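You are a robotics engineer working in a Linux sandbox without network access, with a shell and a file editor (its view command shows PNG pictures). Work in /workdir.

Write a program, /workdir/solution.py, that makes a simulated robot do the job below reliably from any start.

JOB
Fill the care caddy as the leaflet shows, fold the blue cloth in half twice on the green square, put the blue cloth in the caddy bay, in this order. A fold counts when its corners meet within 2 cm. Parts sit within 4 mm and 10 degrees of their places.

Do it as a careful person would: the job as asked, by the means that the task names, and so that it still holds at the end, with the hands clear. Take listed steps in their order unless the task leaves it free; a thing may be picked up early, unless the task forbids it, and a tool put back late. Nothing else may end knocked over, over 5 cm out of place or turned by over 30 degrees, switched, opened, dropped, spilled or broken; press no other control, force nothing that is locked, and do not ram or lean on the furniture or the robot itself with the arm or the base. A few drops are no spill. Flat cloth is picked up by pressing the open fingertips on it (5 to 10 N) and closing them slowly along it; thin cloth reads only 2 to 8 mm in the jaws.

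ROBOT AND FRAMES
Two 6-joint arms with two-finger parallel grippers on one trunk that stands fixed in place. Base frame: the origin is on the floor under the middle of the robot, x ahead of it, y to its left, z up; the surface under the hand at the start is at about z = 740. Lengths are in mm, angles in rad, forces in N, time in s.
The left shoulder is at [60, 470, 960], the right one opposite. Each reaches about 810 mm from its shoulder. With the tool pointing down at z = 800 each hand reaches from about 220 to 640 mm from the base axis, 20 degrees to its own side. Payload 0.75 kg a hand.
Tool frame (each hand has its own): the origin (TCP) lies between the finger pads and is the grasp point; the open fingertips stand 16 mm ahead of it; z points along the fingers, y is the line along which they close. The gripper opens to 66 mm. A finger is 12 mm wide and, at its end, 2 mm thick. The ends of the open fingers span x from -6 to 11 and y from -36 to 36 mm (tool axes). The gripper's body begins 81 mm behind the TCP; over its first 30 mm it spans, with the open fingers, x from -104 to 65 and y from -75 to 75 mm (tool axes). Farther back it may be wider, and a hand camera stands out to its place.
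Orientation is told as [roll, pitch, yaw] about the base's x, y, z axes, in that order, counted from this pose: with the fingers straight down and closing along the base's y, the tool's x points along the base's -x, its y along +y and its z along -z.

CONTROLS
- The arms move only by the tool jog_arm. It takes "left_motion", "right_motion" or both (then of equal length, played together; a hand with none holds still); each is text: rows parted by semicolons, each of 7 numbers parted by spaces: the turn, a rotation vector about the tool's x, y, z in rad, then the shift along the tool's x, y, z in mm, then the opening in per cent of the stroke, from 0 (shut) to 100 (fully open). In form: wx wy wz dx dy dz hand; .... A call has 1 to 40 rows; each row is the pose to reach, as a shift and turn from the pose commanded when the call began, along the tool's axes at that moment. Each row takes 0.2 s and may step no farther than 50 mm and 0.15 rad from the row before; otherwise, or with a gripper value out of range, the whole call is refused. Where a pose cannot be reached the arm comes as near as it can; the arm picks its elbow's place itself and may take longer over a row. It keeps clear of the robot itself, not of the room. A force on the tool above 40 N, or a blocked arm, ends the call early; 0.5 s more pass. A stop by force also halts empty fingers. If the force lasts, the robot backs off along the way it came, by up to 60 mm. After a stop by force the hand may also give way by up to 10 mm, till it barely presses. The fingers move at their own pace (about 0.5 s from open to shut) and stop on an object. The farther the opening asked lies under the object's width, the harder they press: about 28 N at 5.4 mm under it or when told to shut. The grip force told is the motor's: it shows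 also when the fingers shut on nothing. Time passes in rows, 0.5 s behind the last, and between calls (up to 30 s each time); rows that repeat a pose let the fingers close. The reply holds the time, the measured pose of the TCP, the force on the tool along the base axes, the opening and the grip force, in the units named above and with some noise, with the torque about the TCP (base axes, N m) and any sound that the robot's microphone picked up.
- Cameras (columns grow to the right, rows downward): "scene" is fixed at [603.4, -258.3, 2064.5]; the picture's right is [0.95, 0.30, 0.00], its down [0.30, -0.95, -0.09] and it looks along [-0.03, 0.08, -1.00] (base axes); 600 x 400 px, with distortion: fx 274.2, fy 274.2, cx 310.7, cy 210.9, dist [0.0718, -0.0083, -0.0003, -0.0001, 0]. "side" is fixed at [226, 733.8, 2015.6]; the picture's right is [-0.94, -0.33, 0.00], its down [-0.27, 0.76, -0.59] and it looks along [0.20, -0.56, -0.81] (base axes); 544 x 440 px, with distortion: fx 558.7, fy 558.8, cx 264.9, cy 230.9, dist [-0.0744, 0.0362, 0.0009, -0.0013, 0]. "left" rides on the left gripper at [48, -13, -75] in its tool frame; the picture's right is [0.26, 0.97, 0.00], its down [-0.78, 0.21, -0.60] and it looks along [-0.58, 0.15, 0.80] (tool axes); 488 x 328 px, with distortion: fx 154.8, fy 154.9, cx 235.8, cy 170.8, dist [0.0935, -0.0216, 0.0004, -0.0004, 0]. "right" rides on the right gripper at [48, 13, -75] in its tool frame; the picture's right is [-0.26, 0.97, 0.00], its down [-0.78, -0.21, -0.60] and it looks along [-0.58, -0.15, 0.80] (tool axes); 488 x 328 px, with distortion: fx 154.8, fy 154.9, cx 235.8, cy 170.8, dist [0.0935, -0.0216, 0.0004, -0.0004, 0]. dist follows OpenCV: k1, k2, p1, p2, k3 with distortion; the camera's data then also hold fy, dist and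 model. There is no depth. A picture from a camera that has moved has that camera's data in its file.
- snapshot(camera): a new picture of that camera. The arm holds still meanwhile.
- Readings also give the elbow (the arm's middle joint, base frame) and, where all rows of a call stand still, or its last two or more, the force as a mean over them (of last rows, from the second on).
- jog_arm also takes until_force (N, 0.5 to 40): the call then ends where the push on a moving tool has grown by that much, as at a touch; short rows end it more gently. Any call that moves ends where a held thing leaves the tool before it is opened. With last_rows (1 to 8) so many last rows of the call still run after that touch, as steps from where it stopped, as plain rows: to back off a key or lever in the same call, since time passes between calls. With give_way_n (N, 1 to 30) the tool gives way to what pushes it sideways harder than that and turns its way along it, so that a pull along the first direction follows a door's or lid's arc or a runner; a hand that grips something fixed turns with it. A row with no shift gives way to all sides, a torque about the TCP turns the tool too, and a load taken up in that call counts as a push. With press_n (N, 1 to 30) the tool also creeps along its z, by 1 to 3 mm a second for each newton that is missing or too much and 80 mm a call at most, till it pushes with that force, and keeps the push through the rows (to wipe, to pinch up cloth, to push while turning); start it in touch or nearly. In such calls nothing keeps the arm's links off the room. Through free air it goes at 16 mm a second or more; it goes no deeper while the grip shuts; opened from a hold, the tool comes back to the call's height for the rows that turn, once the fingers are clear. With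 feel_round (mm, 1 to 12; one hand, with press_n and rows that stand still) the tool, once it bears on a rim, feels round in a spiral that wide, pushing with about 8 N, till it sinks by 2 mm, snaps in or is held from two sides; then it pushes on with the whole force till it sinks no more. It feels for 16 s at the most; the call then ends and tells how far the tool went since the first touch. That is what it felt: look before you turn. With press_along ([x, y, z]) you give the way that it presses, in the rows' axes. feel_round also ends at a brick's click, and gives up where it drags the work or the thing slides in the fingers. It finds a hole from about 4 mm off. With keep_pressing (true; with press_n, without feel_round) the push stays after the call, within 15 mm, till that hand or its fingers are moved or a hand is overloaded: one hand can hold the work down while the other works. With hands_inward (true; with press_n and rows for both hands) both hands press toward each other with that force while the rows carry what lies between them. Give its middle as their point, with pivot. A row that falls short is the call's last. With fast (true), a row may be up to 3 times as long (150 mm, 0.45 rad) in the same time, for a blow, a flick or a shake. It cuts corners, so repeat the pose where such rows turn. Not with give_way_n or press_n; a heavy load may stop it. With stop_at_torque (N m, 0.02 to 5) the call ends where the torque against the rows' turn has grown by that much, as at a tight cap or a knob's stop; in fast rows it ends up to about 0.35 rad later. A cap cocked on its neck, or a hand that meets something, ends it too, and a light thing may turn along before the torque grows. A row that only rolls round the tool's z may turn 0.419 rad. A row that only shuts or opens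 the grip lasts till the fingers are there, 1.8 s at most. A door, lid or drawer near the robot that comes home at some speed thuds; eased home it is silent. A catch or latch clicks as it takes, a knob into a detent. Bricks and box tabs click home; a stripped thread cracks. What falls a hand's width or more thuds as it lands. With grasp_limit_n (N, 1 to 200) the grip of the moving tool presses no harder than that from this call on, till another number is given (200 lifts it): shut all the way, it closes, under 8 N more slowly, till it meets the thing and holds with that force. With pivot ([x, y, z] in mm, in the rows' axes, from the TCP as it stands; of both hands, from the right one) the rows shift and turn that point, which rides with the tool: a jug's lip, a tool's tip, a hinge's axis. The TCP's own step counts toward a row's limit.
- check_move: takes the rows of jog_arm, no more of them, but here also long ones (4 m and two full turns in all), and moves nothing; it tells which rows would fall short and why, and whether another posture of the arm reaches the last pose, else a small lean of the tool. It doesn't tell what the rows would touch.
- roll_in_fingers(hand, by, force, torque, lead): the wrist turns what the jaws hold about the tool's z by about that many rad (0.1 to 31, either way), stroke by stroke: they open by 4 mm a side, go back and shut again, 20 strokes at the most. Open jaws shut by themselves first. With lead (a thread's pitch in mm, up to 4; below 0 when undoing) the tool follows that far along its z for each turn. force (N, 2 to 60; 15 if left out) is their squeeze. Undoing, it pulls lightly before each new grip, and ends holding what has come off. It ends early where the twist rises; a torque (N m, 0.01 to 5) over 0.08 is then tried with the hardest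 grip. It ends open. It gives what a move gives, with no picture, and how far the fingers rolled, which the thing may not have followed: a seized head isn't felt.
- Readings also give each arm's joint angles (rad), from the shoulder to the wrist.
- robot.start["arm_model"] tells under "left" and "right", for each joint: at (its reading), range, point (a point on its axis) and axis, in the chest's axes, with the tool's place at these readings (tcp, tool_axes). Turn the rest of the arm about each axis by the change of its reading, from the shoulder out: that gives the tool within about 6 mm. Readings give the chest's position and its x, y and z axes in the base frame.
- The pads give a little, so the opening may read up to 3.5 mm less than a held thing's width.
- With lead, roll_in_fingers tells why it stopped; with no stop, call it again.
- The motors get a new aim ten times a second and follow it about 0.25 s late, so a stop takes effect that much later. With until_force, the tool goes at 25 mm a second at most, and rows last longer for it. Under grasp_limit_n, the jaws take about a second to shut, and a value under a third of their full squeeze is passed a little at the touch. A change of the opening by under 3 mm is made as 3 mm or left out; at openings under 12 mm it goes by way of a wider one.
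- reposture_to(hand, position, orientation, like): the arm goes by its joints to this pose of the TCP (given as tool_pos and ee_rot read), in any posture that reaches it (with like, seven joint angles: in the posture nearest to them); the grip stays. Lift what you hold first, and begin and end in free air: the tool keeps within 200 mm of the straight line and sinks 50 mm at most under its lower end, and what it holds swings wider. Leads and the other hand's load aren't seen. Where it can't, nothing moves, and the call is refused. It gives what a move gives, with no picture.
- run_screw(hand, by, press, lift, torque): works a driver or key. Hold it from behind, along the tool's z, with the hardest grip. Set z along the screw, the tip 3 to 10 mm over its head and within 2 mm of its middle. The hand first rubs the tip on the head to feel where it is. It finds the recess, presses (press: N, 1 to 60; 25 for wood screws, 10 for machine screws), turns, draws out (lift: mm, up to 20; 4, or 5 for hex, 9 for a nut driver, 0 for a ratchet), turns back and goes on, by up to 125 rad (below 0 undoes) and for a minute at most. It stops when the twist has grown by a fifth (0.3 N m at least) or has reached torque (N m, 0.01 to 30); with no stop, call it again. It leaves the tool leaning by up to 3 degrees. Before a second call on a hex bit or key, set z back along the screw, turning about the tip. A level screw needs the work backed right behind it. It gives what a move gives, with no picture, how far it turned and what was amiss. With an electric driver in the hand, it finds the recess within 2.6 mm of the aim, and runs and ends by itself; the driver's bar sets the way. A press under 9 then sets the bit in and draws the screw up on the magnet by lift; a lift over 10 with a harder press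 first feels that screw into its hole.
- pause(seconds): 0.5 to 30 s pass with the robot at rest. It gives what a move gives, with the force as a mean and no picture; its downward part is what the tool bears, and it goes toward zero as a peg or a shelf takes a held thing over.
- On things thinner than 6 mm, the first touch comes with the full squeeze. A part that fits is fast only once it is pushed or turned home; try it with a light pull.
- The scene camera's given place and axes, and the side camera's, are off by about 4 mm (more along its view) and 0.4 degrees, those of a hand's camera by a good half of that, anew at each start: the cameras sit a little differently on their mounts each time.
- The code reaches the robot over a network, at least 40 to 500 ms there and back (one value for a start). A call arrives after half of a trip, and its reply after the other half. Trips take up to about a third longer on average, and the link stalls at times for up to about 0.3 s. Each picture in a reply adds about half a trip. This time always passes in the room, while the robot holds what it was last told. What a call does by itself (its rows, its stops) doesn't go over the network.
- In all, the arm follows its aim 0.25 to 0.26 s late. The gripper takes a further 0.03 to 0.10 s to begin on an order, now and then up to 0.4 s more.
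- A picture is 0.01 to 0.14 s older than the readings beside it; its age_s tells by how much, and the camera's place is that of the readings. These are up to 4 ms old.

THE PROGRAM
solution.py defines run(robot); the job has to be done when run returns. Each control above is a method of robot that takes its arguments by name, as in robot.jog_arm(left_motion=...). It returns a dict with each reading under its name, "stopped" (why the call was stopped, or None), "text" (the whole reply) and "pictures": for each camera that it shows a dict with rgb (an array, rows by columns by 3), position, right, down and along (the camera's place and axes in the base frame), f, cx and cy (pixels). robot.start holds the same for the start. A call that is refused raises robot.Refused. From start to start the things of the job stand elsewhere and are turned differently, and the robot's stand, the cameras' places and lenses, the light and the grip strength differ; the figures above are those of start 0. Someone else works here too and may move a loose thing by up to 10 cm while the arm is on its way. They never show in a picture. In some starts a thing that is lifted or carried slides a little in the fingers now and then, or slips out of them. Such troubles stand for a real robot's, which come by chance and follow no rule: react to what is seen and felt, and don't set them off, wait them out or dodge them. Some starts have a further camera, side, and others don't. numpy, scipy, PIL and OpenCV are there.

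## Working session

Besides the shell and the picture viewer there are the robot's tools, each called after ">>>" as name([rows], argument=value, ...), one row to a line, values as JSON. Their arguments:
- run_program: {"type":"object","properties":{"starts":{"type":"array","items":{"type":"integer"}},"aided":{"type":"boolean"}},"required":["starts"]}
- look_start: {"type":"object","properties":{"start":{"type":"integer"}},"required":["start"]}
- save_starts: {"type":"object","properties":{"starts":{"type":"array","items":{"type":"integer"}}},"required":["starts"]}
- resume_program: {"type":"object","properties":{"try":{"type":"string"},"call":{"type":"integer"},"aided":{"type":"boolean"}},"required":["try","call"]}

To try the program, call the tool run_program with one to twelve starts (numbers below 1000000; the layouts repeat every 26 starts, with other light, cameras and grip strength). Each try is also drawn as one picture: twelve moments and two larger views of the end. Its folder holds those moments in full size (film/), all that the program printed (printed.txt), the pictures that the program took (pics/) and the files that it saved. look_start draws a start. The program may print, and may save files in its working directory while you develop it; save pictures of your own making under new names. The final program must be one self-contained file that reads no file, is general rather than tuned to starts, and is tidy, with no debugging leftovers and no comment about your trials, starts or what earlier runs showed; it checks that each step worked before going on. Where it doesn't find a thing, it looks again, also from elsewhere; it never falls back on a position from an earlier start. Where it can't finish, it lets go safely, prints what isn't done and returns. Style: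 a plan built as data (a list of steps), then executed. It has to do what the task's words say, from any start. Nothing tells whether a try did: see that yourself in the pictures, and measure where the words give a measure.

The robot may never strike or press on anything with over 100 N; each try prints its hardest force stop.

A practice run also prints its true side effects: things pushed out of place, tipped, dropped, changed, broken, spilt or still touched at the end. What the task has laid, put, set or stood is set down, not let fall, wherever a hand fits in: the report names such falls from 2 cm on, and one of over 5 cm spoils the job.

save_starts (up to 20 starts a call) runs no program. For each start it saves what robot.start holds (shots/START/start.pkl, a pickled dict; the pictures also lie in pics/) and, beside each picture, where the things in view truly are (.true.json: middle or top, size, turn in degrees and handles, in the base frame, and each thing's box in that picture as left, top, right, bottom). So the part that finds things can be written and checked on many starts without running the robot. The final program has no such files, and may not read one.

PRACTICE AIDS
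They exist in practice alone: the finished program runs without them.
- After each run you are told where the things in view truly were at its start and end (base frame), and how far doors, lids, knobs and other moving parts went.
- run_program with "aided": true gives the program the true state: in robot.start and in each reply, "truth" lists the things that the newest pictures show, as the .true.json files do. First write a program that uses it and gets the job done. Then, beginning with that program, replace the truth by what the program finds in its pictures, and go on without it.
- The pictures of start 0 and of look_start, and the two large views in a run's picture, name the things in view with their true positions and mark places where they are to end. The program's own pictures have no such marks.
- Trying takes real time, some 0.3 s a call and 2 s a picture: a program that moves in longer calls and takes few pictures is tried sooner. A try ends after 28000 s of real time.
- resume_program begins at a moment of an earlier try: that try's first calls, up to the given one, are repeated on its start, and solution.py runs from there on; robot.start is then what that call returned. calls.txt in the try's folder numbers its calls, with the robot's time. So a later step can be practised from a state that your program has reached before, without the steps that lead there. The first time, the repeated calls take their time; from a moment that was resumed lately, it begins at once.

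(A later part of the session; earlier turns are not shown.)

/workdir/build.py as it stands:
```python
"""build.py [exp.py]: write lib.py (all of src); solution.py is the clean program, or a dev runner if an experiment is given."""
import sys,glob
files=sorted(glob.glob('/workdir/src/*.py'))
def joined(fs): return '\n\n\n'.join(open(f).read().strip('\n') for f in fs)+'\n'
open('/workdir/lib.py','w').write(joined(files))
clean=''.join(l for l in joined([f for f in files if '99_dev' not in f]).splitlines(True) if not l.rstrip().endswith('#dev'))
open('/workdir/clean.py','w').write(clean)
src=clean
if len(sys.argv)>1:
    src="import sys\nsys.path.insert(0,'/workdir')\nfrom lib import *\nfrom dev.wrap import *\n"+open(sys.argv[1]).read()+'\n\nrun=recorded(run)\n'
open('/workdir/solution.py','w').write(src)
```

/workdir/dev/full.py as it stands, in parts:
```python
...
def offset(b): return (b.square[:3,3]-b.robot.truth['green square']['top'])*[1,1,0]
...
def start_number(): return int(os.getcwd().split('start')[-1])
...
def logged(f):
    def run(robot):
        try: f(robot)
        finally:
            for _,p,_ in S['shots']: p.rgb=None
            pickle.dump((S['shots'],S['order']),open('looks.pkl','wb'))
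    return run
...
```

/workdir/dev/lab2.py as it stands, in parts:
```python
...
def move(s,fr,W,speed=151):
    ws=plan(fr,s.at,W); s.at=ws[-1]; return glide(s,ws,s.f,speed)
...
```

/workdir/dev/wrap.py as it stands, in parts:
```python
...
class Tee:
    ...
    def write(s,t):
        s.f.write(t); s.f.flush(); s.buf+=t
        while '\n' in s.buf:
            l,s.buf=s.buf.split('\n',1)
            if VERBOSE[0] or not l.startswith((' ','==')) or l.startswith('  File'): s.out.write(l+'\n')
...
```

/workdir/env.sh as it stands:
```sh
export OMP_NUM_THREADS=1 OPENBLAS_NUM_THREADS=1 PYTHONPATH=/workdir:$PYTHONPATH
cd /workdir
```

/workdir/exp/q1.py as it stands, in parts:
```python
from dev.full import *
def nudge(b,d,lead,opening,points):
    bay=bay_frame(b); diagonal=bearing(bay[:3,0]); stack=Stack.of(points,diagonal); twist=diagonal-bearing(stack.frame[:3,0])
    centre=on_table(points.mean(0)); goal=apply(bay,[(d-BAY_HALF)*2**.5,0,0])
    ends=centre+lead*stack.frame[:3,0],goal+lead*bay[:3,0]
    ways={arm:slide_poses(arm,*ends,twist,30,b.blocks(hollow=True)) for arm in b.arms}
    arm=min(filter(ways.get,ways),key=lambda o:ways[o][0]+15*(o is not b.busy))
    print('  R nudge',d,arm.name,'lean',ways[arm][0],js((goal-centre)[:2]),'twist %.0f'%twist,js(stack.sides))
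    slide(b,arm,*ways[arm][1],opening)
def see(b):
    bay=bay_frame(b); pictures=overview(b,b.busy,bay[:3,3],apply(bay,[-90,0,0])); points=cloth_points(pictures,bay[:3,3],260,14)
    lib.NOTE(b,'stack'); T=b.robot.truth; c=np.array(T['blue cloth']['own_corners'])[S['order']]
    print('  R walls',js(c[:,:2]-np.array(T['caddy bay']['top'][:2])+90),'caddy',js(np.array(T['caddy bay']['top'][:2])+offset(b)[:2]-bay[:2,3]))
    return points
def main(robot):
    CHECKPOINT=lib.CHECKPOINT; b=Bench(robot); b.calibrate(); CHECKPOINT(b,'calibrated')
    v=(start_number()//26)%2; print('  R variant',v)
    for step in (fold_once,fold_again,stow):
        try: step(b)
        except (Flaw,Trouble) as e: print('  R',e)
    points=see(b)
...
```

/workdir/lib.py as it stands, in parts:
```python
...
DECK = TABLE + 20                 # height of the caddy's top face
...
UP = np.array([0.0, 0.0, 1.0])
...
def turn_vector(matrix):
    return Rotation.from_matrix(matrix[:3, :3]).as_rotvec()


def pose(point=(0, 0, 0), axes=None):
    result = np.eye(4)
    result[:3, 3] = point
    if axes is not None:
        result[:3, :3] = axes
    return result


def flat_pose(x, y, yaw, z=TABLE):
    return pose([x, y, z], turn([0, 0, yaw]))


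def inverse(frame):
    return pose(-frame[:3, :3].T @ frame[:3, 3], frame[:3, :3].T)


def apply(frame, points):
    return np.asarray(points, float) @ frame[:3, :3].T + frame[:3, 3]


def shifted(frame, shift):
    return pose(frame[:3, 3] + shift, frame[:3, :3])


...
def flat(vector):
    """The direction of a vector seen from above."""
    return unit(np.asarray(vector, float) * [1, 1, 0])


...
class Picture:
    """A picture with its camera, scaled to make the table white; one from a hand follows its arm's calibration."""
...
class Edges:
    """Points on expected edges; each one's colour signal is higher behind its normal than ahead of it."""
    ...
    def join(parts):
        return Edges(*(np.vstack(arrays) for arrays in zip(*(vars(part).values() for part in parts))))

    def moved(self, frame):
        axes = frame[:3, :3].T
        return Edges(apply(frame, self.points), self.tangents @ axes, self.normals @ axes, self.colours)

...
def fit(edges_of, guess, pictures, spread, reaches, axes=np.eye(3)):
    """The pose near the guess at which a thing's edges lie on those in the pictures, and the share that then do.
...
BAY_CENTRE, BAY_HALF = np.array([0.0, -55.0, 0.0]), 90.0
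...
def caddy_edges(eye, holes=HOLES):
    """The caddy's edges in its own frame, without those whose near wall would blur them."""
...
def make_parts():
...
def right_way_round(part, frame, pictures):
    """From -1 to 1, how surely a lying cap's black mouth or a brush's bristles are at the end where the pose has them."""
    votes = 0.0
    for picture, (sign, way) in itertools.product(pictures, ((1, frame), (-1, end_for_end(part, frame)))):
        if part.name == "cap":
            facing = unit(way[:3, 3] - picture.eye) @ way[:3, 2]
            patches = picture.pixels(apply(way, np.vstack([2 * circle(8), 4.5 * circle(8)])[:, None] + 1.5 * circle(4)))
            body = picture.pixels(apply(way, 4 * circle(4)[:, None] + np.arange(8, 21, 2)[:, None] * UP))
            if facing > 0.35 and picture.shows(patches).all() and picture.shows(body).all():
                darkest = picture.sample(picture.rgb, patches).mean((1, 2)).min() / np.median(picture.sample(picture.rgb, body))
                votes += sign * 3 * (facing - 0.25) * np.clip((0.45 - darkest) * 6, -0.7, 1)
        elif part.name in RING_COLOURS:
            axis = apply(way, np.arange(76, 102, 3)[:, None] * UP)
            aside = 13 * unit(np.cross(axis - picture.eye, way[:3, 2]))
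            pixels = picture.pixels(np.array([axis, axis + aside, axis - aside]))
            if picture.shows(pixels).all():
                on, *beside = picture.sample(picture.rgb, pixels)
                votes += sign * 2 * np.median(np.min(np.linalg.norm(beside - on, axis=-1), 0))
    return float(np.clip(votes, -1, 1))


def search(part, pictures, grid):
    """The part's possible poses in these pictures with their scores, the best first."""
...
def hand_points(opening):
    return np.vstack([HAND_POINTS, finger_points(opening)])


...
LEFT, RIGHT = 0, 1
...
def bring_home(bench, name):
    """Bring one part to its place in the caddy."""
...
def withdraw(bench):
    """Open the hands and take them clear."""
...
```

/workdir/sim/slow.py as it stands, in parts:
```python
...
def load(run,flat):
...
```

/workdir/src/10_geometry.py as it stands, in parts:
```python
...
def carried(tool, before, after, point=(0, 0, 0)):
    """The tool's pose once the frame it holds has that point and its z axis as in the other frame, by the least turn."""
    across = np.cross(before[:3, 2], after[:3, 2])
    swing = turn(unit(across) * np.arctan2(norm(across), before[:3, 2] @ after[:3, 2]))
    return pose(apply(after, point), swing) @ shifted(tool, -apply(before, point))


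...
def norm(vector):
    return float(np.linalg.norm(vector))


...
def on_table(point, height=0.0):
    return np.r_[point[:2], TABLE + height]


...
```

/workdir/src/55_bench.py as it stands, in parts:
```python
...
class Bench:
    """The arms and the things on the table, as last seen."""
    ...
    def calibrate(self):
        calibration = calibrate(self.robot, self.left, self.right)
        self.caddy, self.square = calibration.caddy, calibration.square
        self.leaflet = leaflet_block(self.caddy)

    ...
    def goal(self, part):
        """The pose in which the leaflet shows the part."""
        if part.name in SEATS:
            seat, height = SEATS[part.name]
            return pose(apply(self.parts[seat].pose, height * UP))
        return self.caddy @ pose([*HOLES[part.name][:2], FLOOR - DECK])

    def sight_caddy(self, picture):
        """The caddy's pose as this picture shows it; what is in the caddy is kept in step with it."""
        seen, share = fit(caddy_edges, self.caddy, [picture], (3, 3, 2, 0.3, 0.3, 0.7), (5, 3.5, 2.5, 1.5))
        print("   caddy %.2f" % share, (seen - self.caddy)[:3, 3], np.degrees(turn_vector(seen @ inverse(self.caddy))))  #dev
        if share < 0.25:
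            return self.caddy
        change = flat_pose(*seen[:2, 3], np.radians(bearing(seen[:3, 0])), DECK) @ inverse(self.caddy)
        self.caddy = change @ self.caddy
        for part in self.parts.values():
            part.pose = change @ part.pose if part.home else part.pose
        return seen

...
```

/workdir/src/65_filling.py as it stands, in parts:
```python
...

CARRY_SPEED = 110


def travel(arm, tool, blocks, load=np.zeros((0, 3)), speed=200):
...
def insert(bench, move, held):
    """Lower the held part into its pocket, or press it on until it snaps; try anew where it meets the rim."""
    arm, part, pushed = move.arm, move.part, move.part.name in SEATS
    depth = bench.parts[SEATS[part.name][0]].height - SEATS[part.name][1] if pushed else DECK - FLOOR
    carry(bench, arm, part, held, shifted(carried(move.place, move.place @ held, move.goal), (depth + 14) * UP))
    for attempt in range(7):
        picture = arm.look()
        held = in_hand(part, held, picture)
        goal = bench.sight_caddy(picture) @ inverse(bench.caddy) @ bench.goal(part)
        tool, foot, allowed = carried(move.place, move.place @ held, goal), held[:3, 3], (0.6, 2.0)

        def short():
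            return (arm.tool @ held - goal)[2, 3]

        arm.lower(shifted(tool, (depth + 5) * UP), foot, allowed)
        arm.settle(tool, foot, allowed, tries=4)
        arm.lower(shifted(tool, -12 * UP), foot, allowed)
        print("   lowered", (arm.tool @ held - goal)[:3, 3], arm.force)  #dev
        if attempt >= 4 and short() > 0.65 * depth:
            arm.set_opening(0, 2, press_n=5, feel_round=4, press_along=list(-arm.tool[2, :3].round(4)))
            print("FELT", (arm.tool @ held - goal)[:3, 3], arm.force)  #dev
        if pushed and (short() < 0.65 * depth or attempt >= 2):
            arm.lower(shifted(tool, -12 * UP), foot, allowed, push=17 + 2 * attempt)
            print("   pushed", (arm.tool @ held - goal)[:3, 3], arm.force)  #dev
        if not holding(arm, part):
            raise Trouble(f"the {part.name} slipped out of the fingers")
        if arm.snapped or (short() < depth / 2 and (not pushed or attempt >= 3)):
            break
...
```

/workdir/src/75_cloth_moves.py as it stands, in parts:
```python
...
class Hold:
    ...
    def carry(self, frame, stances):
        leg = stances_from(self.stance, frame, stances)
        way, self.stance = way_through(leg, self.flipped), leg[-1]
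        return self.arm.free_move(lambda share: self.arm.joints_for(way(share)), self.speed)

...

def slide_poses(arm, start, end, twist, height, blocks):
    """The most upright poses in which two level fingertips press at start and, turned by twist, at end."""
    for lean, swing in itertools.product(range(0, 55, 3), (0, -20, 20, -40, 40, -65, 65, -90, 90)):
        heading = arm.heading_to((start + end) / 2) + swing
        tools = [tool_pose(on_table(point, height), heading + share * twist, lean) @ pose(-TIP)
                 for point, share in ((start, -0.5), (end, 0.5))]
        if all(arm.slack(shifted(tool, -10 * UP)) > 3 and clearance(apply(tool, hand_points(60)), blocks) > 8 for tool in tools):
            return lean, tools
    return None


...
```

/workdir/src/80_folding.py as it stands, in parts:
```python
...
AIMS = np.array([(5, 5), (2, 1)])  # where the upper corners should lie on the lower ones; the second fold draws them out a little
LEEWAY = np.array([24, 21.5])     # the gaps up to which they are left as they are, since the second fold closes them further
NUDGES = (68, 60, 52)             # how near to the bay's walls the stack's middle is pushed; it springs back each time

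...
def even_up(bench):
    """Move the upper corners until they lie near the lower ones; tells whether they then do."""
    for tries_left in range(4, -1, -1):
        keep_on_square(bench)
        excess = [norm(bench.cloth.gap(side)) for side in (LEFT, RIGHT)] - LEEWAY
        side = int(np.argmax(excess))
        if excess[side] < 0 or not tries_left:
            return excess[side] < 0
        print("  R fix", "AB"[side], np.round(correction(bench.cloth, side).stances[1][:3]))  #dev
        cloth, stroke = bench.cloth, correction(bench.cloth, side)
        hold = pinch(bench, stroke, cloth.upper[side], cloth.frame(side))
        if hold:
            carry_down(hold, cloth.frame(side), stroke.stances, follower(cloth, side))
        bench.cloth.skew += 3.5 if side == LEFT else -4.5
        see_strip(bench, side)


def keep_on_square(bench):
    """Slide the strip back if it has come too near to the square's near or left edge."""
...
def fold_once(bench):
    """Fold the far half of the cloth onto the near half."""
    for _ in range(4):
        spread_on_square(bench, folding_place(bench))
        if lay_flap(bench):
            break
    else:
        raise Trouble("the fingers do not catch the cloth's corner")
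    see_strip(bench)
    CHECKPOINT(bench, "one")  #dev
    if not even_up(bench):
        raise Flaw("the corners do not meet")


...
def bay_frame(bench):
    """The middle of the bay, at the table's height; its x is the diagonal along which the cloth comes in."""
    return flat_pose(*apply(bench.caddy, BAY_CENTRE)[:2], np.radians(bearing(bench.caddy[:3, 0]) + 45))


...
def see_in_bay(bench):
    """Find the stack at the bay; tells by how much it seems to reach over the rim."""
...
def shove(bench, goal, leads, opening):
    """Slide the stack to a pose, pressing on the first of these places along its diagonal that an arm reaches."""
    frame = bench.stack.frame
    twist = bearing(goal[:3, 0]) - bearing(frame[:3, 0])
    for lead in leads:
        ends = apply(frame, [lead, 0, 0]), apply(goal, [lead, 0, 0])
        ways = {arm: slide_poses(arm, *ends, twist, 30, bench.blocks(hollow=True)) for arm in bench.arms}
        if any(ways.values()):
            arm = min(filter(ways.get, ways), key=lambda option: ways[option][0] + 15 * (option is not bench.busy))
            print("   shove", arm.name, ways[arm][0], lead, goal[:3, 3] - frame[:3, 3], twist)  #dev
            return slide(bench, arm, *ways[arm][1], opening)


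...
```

View /workdir/v/b.png

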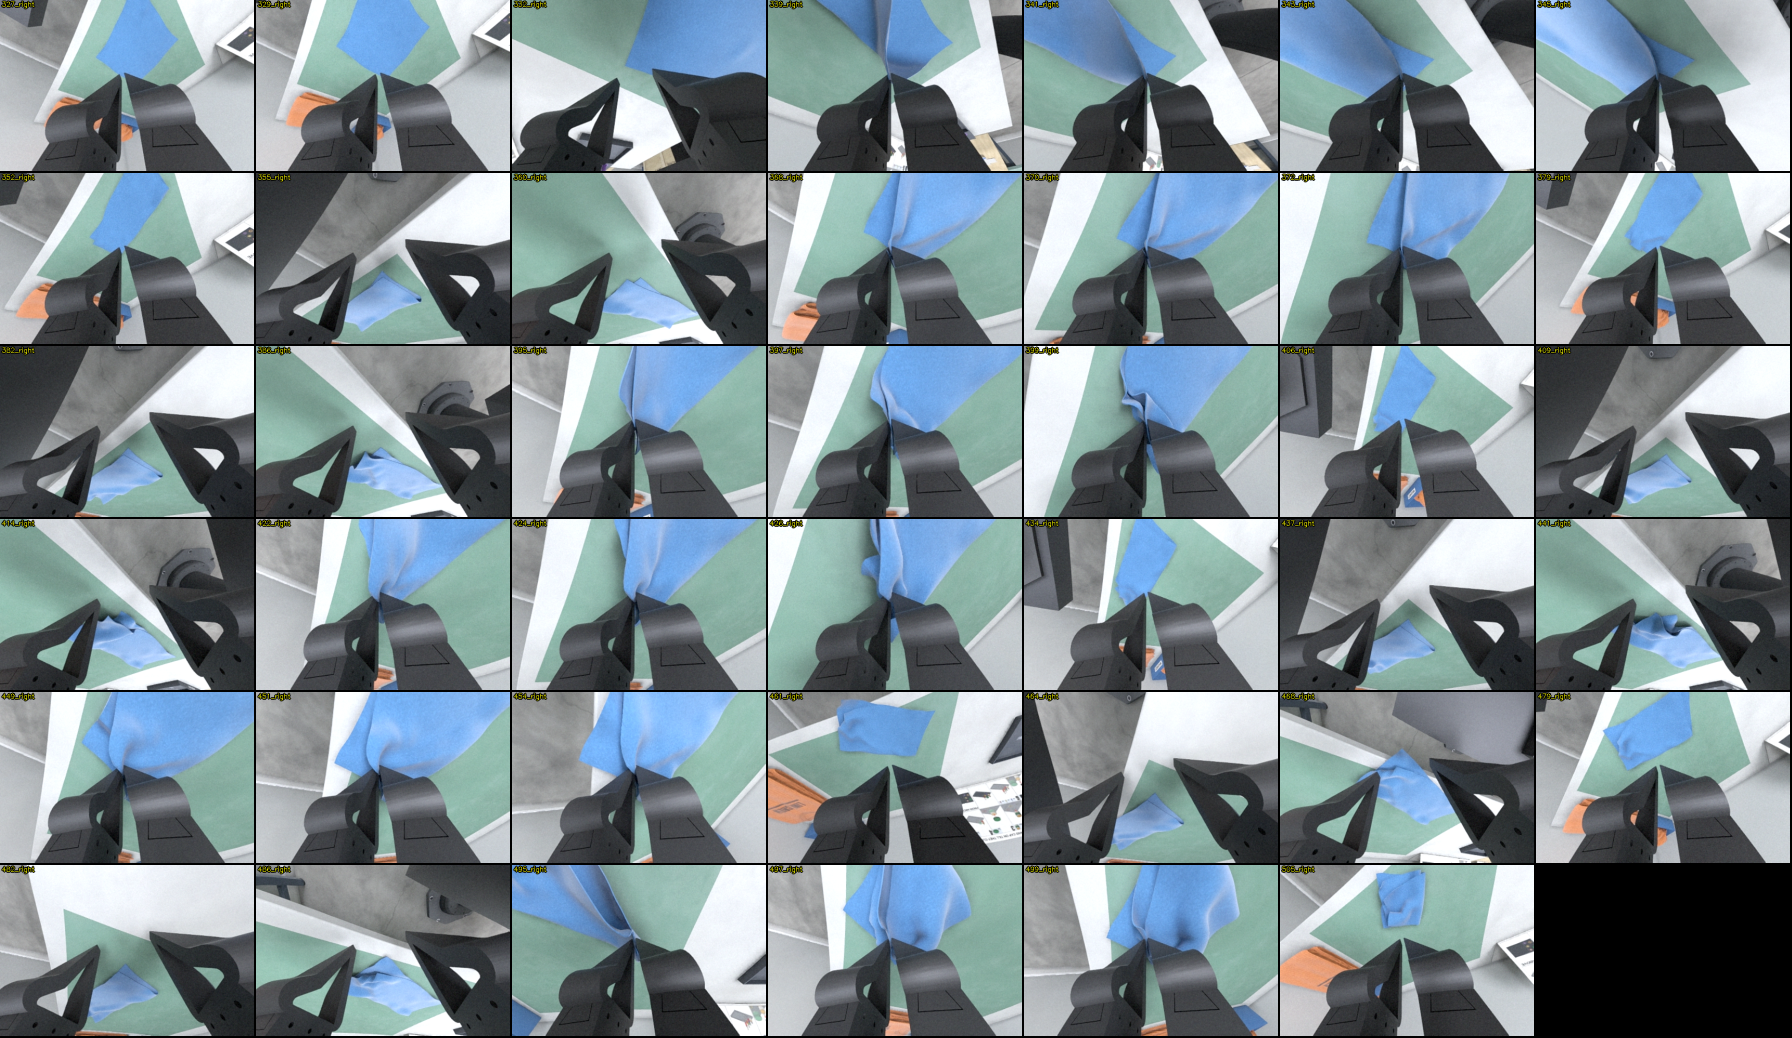

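```bash
cd /workdir && . ./env.sh; python - <<'EOF'
import glob,re
for f in sorted(glob.glob('runs/1[012]?_start*/full.txt')):
    L=[l for l in open(f) if l.startswith(('  R strip','  R fix','  R stack spread'))]
    if not any('R fix' in l for l in L): continue
    out=[]
    for l in L:
        if 'strip' in l:
            m=re.search(r'true A (\S+) B (\S+) seen (\S+) (\S+)',l); out.append('A%s B%s'%m.groups()[:2]+(' (seen %s%s)'%m.groups()[2:] if not out else ''))
        elif 'fix' in l: out.append('>'+l.split()[2]+'>')
        else: out.append('=> '+l.split()[3]); break
    if int(f[5:8])>=108: print(f[5:-9],' '.join(out))
EOF
cat > /tmp/cap.py <<'EOF'
from dev.view import *
import lib,json,cv2
d='/workdir/runs/130_start2031/pics/'
parts=make_parts(); caddy=flat_pose(512,5,0,DECK)
true={'tub':pose([557,123,744]),'lid':pose([557,123,784]),'bottle':pose([467,124,744])}
for n in (418,426,436,454,471):
    data=json.load(open(d+f'{n}_left.json')); data['rgb']=cv2.imread(d+f'{n}_left.png')[...,::-1].copy()
    p=Picture(data)
    def edges(eye): return Edges.join([parts[k].edges(apply(inverse(f),eye+true['bottle'][:3,3])).moved(inverse(true['bottle'])@f) for k,f in true.items()])
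    # turn about the eye first
    best=max((fit(edges,shifted(true['bottle'],np.array(s,float)),[p],(8,8,8,2,2,2),(20,12,8,5,3,2,1.5)) for s in itertools.product((-8,0,8),repeat=3)),key=lambda r:r[1])
    B,sh=best
    tool=p.camera@inverse(pose([48,-13,-75],np.array([[.26,.97,0],[-.78,.21,-.6],[-.58,.15,.8]]).T))
    guess=pose(apply(tool,[2.5,0,12])-13*UP)
    C,sc=max((fit(parts['cap'].edges,shifted(guess,np.array(s,float)),[p],(4,4,4,3,3,0),(8,5,3,2,1.5)) for s in itertools.product((-3,0,3),repeat=3)),key=lambda r:r[1])
    sight=flat(B[:3,3]-p.eye); side=np.cross(UP,sight); dl=apply(inverse(B),C[:3,3])
    print(n,'share %.2f %.2f'%(sh,sc),'bottle',(B[:3,3]-true['bottle'][:3,3]).round(1),np.degrees(turn_vector(B)).round(1),'cap in tool',apply(inverse(tool),apply(C,13*UP)).round(1),'cap-bottle along %.1f side %.1f z %.1f'%(dl@sight,dl@side,dl[2]),'toolz',tool[:3,2].round(2))
EOF
python /tmp/cap.py
```

```text
108_start345 A[-4,15] B[9,-12] (seen [-2,17][11,-10]) >A> A[7,14] B[6,-9] => 13/28
108_start346 A[-10,21] B[11,-17] (seen [-10,21][14,-17]) >A> A[5,6] B[3,-7] => 26/39
108_start371 A[10,7] B[-20,-6] (seen [8,8][-24,2]) A[19,11] B[-20,-6] >B> A[11,18] B[-9,-12] >A> A[-1,9] B[-12,-10] => 21/26
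108_start382 A[-3,6] B[-32,-4] (seen [-5,6][-29,0]) >B> A[-22,19] B[-16,-16] >A> A[7,15] B[-24,-3] >A> A[-5,6] B[-27,-1] => 42/43
108_start388 A[21,9] B[19,-4] (seen [22,9][22,-2]) >A> A[10,29] B[19,-4] A[9,32] B[19,-3] => 35/37
116_start163 A[2,14] B[19,-10] (seen [-1,16][19,-11]) >B> A[-2,25] B[28,-15] >B> A[-7,32] B[12,1] A[-7,31] B[12,2] >A> A[14,15] B[2,-2] >A> A[16,1] B[1,-1] => 29/29
116_start169 A[-1,16] B[20,-12] (seen [0,15][21,-12]) >B> A[-6,23] B[20,-14] >A> A[12,14] B[7,-2] >A> A[15,6] B[8,-1] => 73/73
116_start946 A[24,10] B[8,-1] (seen [22,10][11,-1]) >A> A[0,37] B[8,-1] >A> A[19,63] B[8,-3] >A> A[9,53] B[8,-3] >A> A[24,35] B[8,-3] => 69/70
116_start952 A[8,17] B[-3,1] (seen [8,19][-2,2]) >A> A[20,11] B[-2,-2] >A> A[12,19] B[-22,12] >B> A[-4,26] B[0,-8] >A> A[17,22] B[-10,3] => 28/31
116_start956 A[19,8] B[20,-6] (seen [20,8][22,-4]) A[19,8] B[19,-6] >B> A[18,11] B[15,9] >A> A[22,-2] B[18,9] >A> A[22,-6] B[16,11] A[22,-5] B[15,12] >A> A[21,-5] B[13,13] => 16/25
125_start1345 A[24,10] B[1,-2] (seen [21,14][2,2]) >A> A[2,14] B[1,-3] => 9/15
418 share 0.51 0.80 bottle [-3.1 -1.  -0.9] [-0.9  2.6  0.4] cap in tool [ 1.3 -1.5  8.6] cap-bottle along -4.7 side 0.7 z 101.9 toolz [ 0.87  0.39 -0.29]
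426 share 0.62 0.83 bottle [-4.1 -2.  -0.9] [-0.7  2.4  0.7] cap in tool [ 1.1 -1.4  8.9] cap-bottle along -6.3 side 1.1 z 96.4 toolz [ 0.87  0.4  -0.3 ]
436 share 0.51 0.83 bottle [-3.  -1.4 -1.1] [-0.7  2.6  0.6] cap in tool [ 1.2 -1.5  8.7] cap-bottle along -7.2 side 1.5 z 101.3 toolz [ 0.87  0.4  -0.3 ]
454 share 0.52 0.83 bottle [-4.2 -3.  -0.7] [-1.5  2.5  0.9] cap in tool [ 1.1 -1.5  8.9] cap-bottle along -6.7 side 3.0 z 99.5 toolz [ 0.86  0.42 -0.31]
471 share 0.50 0.83 bottle [-4.  -3.  -0.7] [-1.1  2.6  1.1] cap in tool [ 1.2 -1.4  8.7] cap-bottle along -7.0 side 5.3 z 99.6 toolz [ 0.85  0.42 -0.31]
```

```bash
cd /workdir && . ./env.sh; grep -l "RETRY cap\|RETRY lid" runs/*/full.txt | wc -l; grep -l "move cap" runs/*/full.txt | wc -l; grep -c "RETRY cap" runs/*/full.txt | grep -v ":0" | tr '\n' ' '; echo; grep -c "RETRY lid" runs/*/full.txt | grep -v ":0"| tr '\n' ' '; echo; grep -h "move cap left" runs/*/full.txt | grep -o "tilt.*" | sort | uniq -c; grep -n "snapped" src/*.py; sed -n '/def lower/,/^    def [a-k]/p' src/20_arm.py; f=$(grep -c "RETRY cap" runs/*/full.txt | grep -v ":0" | sort -t: -k2 -n | tail -1 | cut -d: -f1); grep -A60 "move cap left" $f | cut -c1-120 | tail -50
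```

```text
4
55
runs/043_start10/full.txt:2 runs/043_start6/full.txt:2 runs/125_start1344/full.txt:3 
runs/125_start1338/full.txt:1 
     21 tilt 0
      1 tilt 15
      1 tilt 30
      5 tilt 57
     34 tilt 65
     18 tilt 75
src/20_arm.py:23:        self.opening, self.snapped = STROKE, False
src/20_arm.py:108:            self.snapped |= any(sound in self.reply["text"] for sound in ("snap", "click"))
src/20_arm.py:212:            if before < 1.0 or self.snapped or not self.steer(tool, point, allowed, min(before, step)):
src/65_filling.py:105:    arm.snapped = False
src/65_filling.py:154:        if arm.snapped or (short() < depth / 2 and (not pushed or attempt >= 3)):
src/65_filling.py:174:        arm.snapped = False
    def lower(self, tool, point, allowed, push=4.0, step=4.0):
        """Steer down to a pose in short steps, until it is reached, something snaps or it takes more than push (N)."""
        def gap():
            return (apply(self.tool, point) - apply(tool, point))[2]

        for _ in range(int(gap() / step + push / 2) + 6):
            before = gap()
            if before < 1.0 or self.snapped or not self.steer(tool, point, allowed, min(before, step)):
                return
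            print("      step gap %.1f drag %.1f" % (gap(), self.drag), (apply(self.tool, point) - apply(tool, point))[:2], self.force)  #dev
            if before - gap() > 0.6 * step:
                self.drag += 0.25 * np.clip(self.force[2] - self.drag, -2, 2)
            elif self.force[2] > self.drag + push:
                return

    def set_opening(self, opening, rows=1, **options):
        openings = np.linspace(self.opening, opening, rows + 1)[1:]
        return self.jog([self.aim()] * rows, openings, **options)

    def look(self):
        return Picture(self.robot.snapshot(camera=self.name)["pictures"][self.name], self)


   refit cap 0.59
   refit cap 0.67
   refit cap 0.68
   in hand [-3.2 -0.1  1.9] [  0.  -10.2   0. ]
   caddy 0.60 [-0.8  0.2  0.1] [ 0.  -0.   0.2]
      step gap 3.2 drag 4.5 [ 1.6 -0.5] [-3.7  5.5  3.7]
      step gap 0.1 drag 4.3 [ 1.3 -0.2] [-3.4  6.4  4.5]
   settled False [ 0.8  0.3 39.5]
      step gap 49.4 drag 4.4 [ 0.6 -0.7] [-3.5  8.8  4.1]
      step gap 46.0 drag 4.4 [ 0.2 -0.3] [-3.7  6.   4.6]
      step gap 41.8 drag 4.4 [-0.8  0.1] [-4.7  7.   5.2]
      step gap 38.5 drag 4.6 [-0.1 -0.4] [-5.2  6.6  4.1]
      step gap 34.4 drag 4.5 [-0.3 -0.3] [-5.8  5.8  5.5]
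      step gap 30.4 drag 4.7 [-0.4  0.2] [-6.2  7.   4.7]
      step gap 26.6 drag 4.7 [ 1.1 -0.5] [-6.2  7.   6.1]
      step gap 23.4 drag 5.1 [ 1.  -1.7] [-4.4  5.7  4.3]
      step gap 18.3 drag 4.9 [ 0.6 -1. ] [-3.8  7.   4.1]
      step gap 14.5 drag 4.7 [-0.2  0.8] [-4.   6.1  4.9]
      step gap 11.1 drag 4.7 [1. 0.] [-3.5  6.8  6.8]
      step gap 10.2 drag 5.2 [ 1.7 -0.7] [-5.4  5.8  7.9]
      step gap 9.8 drag 5.2 [ 2.1 -0.9] [-4.6  7.5 11.8]
   lowered [ 2.1 -0.9 -2.2] [-4.6  7.5 11.8]
      step gap 9.8 drag 5.2 [ 2.4 -1.1] [-3.3  7.  15.1]
      step gap 9.6 drag 5.2 [ 2.6 -1.3] [-5.3  7.5 18.2]
      step gap 9.5 drag 5.2 [ 2.6 -1. ] [-0.5  4.  18.4]
      step gap 9.4 drag 5.2 [ 2.4 -0.8] [-0.3  2.3 21.1]
      step gap 8.6 drag 5.2 [ 1.6 -0.4] [-1.8  6.6 25.6]
   pushed [ 1.6 -0.4 -3.4] [-1.8  6.6 25.6]
RETRY cap [ 1.6 -0.4 -3.4]
   refit cap 0.68
   in hand [ 0.5  0.1 -0.3] [ 0.  -0.9  0.1]
   caddy 0.67 [-0.1 -0.7 -1. ] [-0.1 -0.1 -0.3]
      step gap 9.7 drag 5.2 [ 0.6 -0.2] [ 0.9 -1.5  2.5]
      step gap 7.7 drag 5.2 [0.6 0. ] [-3.5  3.8  4.2]
      step gap 5.0 drag 5.2 [ 1.3 -0.6] [-2.7  2.4  4.9]
      step gap 0.6 drag 5.2 [0.8 0.4] [-2.5  4.3  3.8]
   settled True [ 0.3 -0.5 24.6]
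      step gap 33.4 drag 4.8 [ 0.3 -0.5] [-3.4  5.8  4.7]
      step gap 29.9 drag 4.8 [ 0.3 -0.6] [-3.9  5.1  4.5]
      step gap 25.6 drag 4.7 [ 1.  -1.3] [-3.9  7.5  5.3]
      step gap 22.5 drag 4.9 [ 0.6 -0.8] [-4.   7.3  3.5]
      step gap 19.2 drag 4.5 [ 0.4 -0.7] [-2.4  5.2  5.1]
      step gap 13.9 drag 4.7 [ 0.1 -0.5] [-4.6  8.   5.5]
      step gap 12.5 drag 4.9 [ 0.8 -0.7] [-4.5  6.3  6.4]
      step gap 11.8 drag 4.9 [ 1.1 -1.3] [-4.8  6.4  9.8]
   lowered [ 1.1 -1.3 -0.2] [-4.8  6.4  9.8]
      step gap 11.5 drag 4.9 [ 2.  -1.6] [-5.5  8.  13.7]
      step gap 11.3 drag 4.9 [ 1.8 -1.4] [-1.   2.5 14.5]
      step gap 11.1 drag 4.9 [ 1.9 -1.2] [-3.5  5.2 18.2]
      step gap 11.0 drag 4.9 [ 1.9 -1.1] [-1.4  2.4 19.9]
```

```bash
cd /workdir && . ./env.sh; for f in 125_start1344 125_start1338 043_start10 043_start6; do echo == $f; grep -E "move (cap|lid)|RETRY|pushed|lowered|caddy [01]|in hand|ound|looking|FELT|checkpoint" runs/$f/full.txt | awk '/move (cap|lid)/{p=1} /checkpoint/{p=0} p' | cut -c1-130 | tail -24; done; grep -h -A40 "move cap left.*tilt [67]5" runs/1*/full.txt | grep "   caddy" | awk '{print $2}' | sort -n | tr '\n' ' '
```

```text
== 125_start1344
   in hand [ 1.8 -0.  -0.3] [ 0.1 -0.9  0. ]
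   caddy 0.60 [ 0.9 -0.2 -0.3] [-0.1 -0.1  0.3]
   lowered [ 0.3 -0.4 -0.2] [-5.5  3.9  9.5]
   pushed [ 1.9 -1.3 -1.4] [-6.7  4.1 14.7]
  move cap left cost 70 [465.4 223.8 814. ] tilt 65
   in hand [-3.2 -0.1  1.9] [  0.  -10.2   0. ]
   caddy 0.60 [-0.8  0.2  0.1] [ 0.  -0.   0.2]
   lowered [ 2.1 -0.9 -2.2] [-4.6  7.5 11.8]
   pushed [ 1.6 -0.4 -3.4] [-1.8  6.6 25.6]
RETRY cap [ 1.6 -0.4 -3.4]
   in hand [ 0.5  0.1 -0.3] [ 0.  -0.9  0.1]
   caddy 0.67 [-0.1 -0.7 -1. ] [-0.1 -0.1 -0.3]
   lowered [ 1.1 -1.3 -0.2] [-4.8  6.4  9.8]
   pushed [ 2.  -0.3 -1.6] [-4.2  6.8 25.4]
RETRY cap [ 2.  -0.3 -1.6]
   in hand [ 0.2  0.  -0.3] [ 0.  -0.5  0. ]
   caddy 0.73 [ 0.  -0.2 -1.1] [-0.1 -0.1 -0. ]
   lowered [ 2.2 -0.8 -0.4] [-3.7  7.  14. ]
   pushed [ 1.8 -0.5 -1.1] [-3.7  6.5 26.8]
RETRY cap [ 1.8 -0.5 -1.1]
   in hand [ 0.1  0.  -0.2] [ 0.  -0.3  0. ]
   caddy 0.70 [ 0.1 -0.1 -1. ] [-0.1 -0.1 -0. ]
   lowered [ 1.7 -0.9 -0.2] [-4.   7.7 12. ]
   pushed [ 1.5 -1.2 -1.5] [-1.2  5.2 30.4]
== 125_start1338
  move lid left cost 39 [553.  172.9 784. ] tilt 10
   in hand [-0.6  0.2 -0.3] [ 0.  -0.3 -0. ]
   caddy 0.58 [ 0.3  0.8 -0.5] [-0.  -0.   0.1]
   lowered [ 1.4 -1.3  6.1] [-5.4  1.3 10. ]
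RETRY lid [ 1.4 -1.3  6.1]
   in hand [-0.1  0.1 -0.1] [-0.   0.1  0. ]
   caddy 0.54 [-0.7  0.  -0. ] [ 0.1 -0.1 -0.7]
   lowered [-0.2  0.4 -0.7] [-5.9  5.  10.3]
   pushed [ 0.4  0.1 -1.8] [-10.9   6.1  11.8]
  move cap left cost 70 [463.3 174.2 814. ] tilt 65
the cap lies the other way round
  move cap left cost 74 [288.9   3.1 749. ] tilt 0
   in hand [-0.1  0.1 -0.4] [ 0.  -1.1 -0.1]
  move cap left cost 69 [463.3 174.2 814. ] tilt 65
   in hand [-2.3  0.  -0.5] [-0.  -0.1 -0. ]
   caddy 0.52 [ 1.3  0.4 -0.7] [ 0.2 -0.2  0.1]
   lowered [ 1.2 -1.9  0.6] [-11.5   3.5  10.3]
   pushed [ 1.2 -1.9  0.6] [-11.5   3.5  10.3]
== 043_start10
  move lid left cost 34 [562.3 123.7 784. ] tilt 10
   in hand [-1.7  0.1 -0.5] [ 0.  -0.3 -0. ]
   caddy 0.49 [-0.1  0.1 -0.2] [ 0.  -0.  -0.2]
   lowered [ 2.4 -0.8 -0.6] [ 1.7 -1.2 12.1]
  move cap right cost 72 [296.    4.3 749. ] tilt 0
   in hand [ 0.4  0.1 -0.2] [ 0.  -0.4 -0. ]
  move cap left cost 66 [472.7 123.1 814. ] tilt 75
   in hand [-0.2  0.1 -0.4] [ 0.   0.9 -0.1]
   caddy 0.65 [ 0.5  0.6 -0.9] [ 0.2 -0.1 -0.1]
   lowered [ 1.4 -2.2  1.5] [-10.    2.6  12.2]
RETRY cap [ 1.4 -2.2  1.5]
   in hand [ 0.1  0.1 -0.3] [ 0.   0.5 -0. ]
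   caddy 0.57 [-0.3  0.5 -0.7] [ 0.2 -0.1  0.2]
   lowered [ 1.3 -1.   1.9] [-9.4  3.2  8.9]
RETRY cap [ 1.3 -1.   1.9]
   in hand [ 0.1  0.  -0.2] [ 0.   0.3 -0. ]
   caddy 0.58 [ 0.1 -0.5 -0.9] [ 0.2 -0.1 -0. ]
   lowered [ 1.7 -1.2  1.2] [-8.9  4.3 10.6]
== 043_start6
  move lid left cost 55 [350.6  98.1 740. ] tilt 0
   in hand [ 0.   0.3 -0.3] [ 0.1 -1.7  0. ]
  move lid left cost 42 [606.6 167.2 784. ] tilt 20
   in hand [-0.2  0.2 -0.2] [ 0.   0.3 -0. ]
   caddy 0.61 [ 1.3 -0.9 -0.6] [-0.1 -0.  -0. ]
   lowered [ 1.7 -0.8 -0.6] [-4.9  3.7 12.6]
  move cap right cost 74 [350.4  26.1 749. ] tilt 0
   in hand [ 1.1 -0.1 -0.1] [-0.   0.3  0.1]
  move cap left cost 63 [518. 168. 814.] tilt 65
   in hand [-1.3  0.2 -0.6] [ 0.1 -1.   0.1]
   caddy 0.52 [-0.8  0.1 -0.6] [ 0.  -0.  -0.1]
   lowered [ 2.1 -1.5  1.5] [-4.3  6.6 11.4]
RETRY cap [ 2.1 -1.5  1.5]
   in hand [ 0.   0.1 -0.2] [ 0.  -0.5  0.1]
   caddy 0.52 [ 0.1 -0.9 -0.8] [0.1 0.1 0.1]
   lowered [ 1.5 -0.7  2. ] [-6.1  8.   9.1]
RETRY cap [ 1.5 -0.7  2. ]
   in hand [-0.   0.1 -0.1] [ 0.  -0.3  0. ]
   caddy 0.53 [-0.3  0.3 -0.7] [0.1 0.  0. ]
   lowered [ 1.6 -1.2  1.6] [-3.9  7.4  9. ]
0.05 0.11 0.17 0.38 0.43 0.46 0.46 0.47 0.48 0.49 0.50 0.50 0.50 0.51 0.52 0.52 0.54 0.54 0.55 0.56 0.58 0.60 0.60 0.61 0.62 0.63 0.63 0.64 0.64 0.64 0.64 0.67 0.69 0.72 0.73 0.76 0.77 0.78 0.88 
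```

```bash
cd /workdir && . ./env.sh; cp -r src /tmp/src_130; python - <<'EOF'
from dev.sub import *
sub('src/55_bench.py','''        """The caddy's pose as this picture shows it; what is in the caddy is kept in step with it."""
        seen, share = fit(caddy_edges, self.caddy, [picture], (3, 3, 2, 0.3, 0.3, 0.7), (5, 3.5, 2.5, 1.5))
        print("   caddy %.2f" % share, (seen - self.caddy)[:3, 3], np.degrees(turn_vector(seen @ inverse(self.caddy))))  #dev
        if share < 0.25:
            return self.caddy
''','''        """The caddy's pose as this picture shows it, or else the parts in it; these are kept in step with it."""
        def filled_edges(eye):
            frames = [(part, inverse(self.caddy) @ part.pose) for part in self.parts.values() if part.home]
            return Edges.join([caddy_edges(eye)] + [part.edges(apply(inverse(frame), eye)).moved(frame) for part, frame in frames])

        for edges, reaches in ((caddy_edges, (5, 3.5, 2.5, 1.5)), (filled_edges, (9, 6, 4, 2.5, 1.5))):
            seen, share = fit(edges, self.caddy, [picture], (3, 3, 2, 0.3, 0.3, 0.7), reaches)
            print("   caddy %.2f" % share, (seen - self.caddy)[:3, 3], np.degrees(turn_vector(seen @ inverse(self.caddy))))  #dev
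            if share > 0.25:
                break
        else:
            return self.caddy
''')
p='src/65_filling.py'
sub(p,'''CARRY_SPEED = 110
''','''CARRY_SPEED = 110
GROPING = (0, 3, -3, 5, -5, 0, 0)     # how far along the line of sight the cap is aimed after so many misses of the nozzle
''')
sub(p,'''    carry(bench, arm, part, held, shifted(carried(move.place, move.place @ held, move.goal), (depth + 14) * UP))
    for attempt in range(7):
''','''    carry(bench, arm, part, held, shifted(carried(move.place, move.place @ held, move.goal), (depth + 14) * UP))
    misses = 0
    for attempt in range(7):
''')
sub(p,'''        tool, foot, allowed = carried(move.place''','''        goal = shifted(goal, GROPING[misses] * flat(goal[:3, 3] - picture.eye))
        tool, foot, allowed = carried(move.place''')
sub(p,'''        if attempt >= 4 and short() > 0.65 * depth:
''','''        if part.name == "cap":
            misses += int(short() > 0.65 * depth)
        elif attempt >= 4 and short() > 0.65 * depth:
''')
p='src/75_cloth_moves.py'
sub(p,'def slide_poses(arm, start, end, twist, height, blocks):','def slide_poses(arm, start, end, twist, opening, blocks):')
sub(p,'on_table(point, height), heading + share','on_table(point, 30), heading + share')
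sub(p,'hand_points(60)), blocks) > 8','hand_points(opening)), blocks) > 8')
p='src/80_folding.py'
sub(p,'slide_poses(arm, *ends, twist, 30, bench','slide_poses(arm, *ends, twist, opening, bench')
sub(p,'''LEEWAY = np.array([24, 21.5])     # the gaps up to which they are left as they are, since the second fold closes them further
''','''MEETING, LEEWAY = 22, 31          # the gaps up to which corners seem to meet, and up to which they are better left alone
''')
sub(p,'''    """Move the upper corners until they lie near the lower ones; tells whether they then do."""
    for tries_left in range(4, -1, -1):
        keep_on_square(bench)
        excess = [norm(bench.cloth.gap(side)) for side in (LEFT, RIGHT)] - LEEWAY
        side = int(np.argmax(excess))
        if excess[side] < 0 or not tries_left:
            return excess[side] < 0
''','''    """Move the upper corners until they lie near the lower ones; tells the wider gap that is left."""
    for tries_left in range(2, -1, -1):
        keep_on_square(bench)
        gap, side = max((norm(bench.cloth.gap(side)), side) for side in (LEFT, RIGHT))
        if gap < LEEWAY or not tries_left:
            return gap
''')
sub(p,'    if not even_up(bench):','    if even_up(bench) > MEETING:')
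open('exp/q2.py','w').write('''from dev.full import *
def walls(b):
    T=b.robot.truth; c=np.array(T['blue cloth']['own_corners'])[S['order']]
    print('  R walls',js(c[:,:2]-np.array(T['caddy bay']['top'][:2])+90),'caddy',js(np.array(T['caddy bay']['top'][:2])+offset(b)[:2]-bay_frame(b)[:2,3]))
def nudge(b,d,lead,opening):
    print('  R nudge',d,lead)
    shove(b,bay_frame(b)@pose([(d-BAY_HALF)*2**.5,0,0]),lead+np.array([0,6,12,20]),opening); see_in_bay(b); walls(b)
def main(robot):
    CHECKPOINT=lib.CHECKPOINT; b=Bench(robot); b.calibrate(); CHECKPOINT(b,'calibrated')
    if start_number()==2031:
        for name in ('tub','lid','bottle','cap'): bring_home(b,name)
        return withdraw(b)
    v=(start_number()//26)%2; print('  R variant',v)
    for step in (fold_once,fold_again,draw_into_bay):
        try: step(b)
        except (Flaw,Trouble) as e: print('  R',e)
    walls(b)
    for a in ([(64,-20,30),(52,-20,30),(54,-40,14),(48,-40,14)],[(66,-40,14),(56,-40,14),(50,-40,14),(44,-34,14)])[v]: nudge(b,*a)
run=logged(main)
''')
EOF
grep -n "def flat\b" -A3 src/10_geometry.py; python build.py exp/q2.py; python -c "import solution"
```

```text
70:def flat(vector):
71-    """The direction of a vector seen from above."""
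72-    return unit(np.asarray(vector, float) * [1, 1, 0])
73-
```

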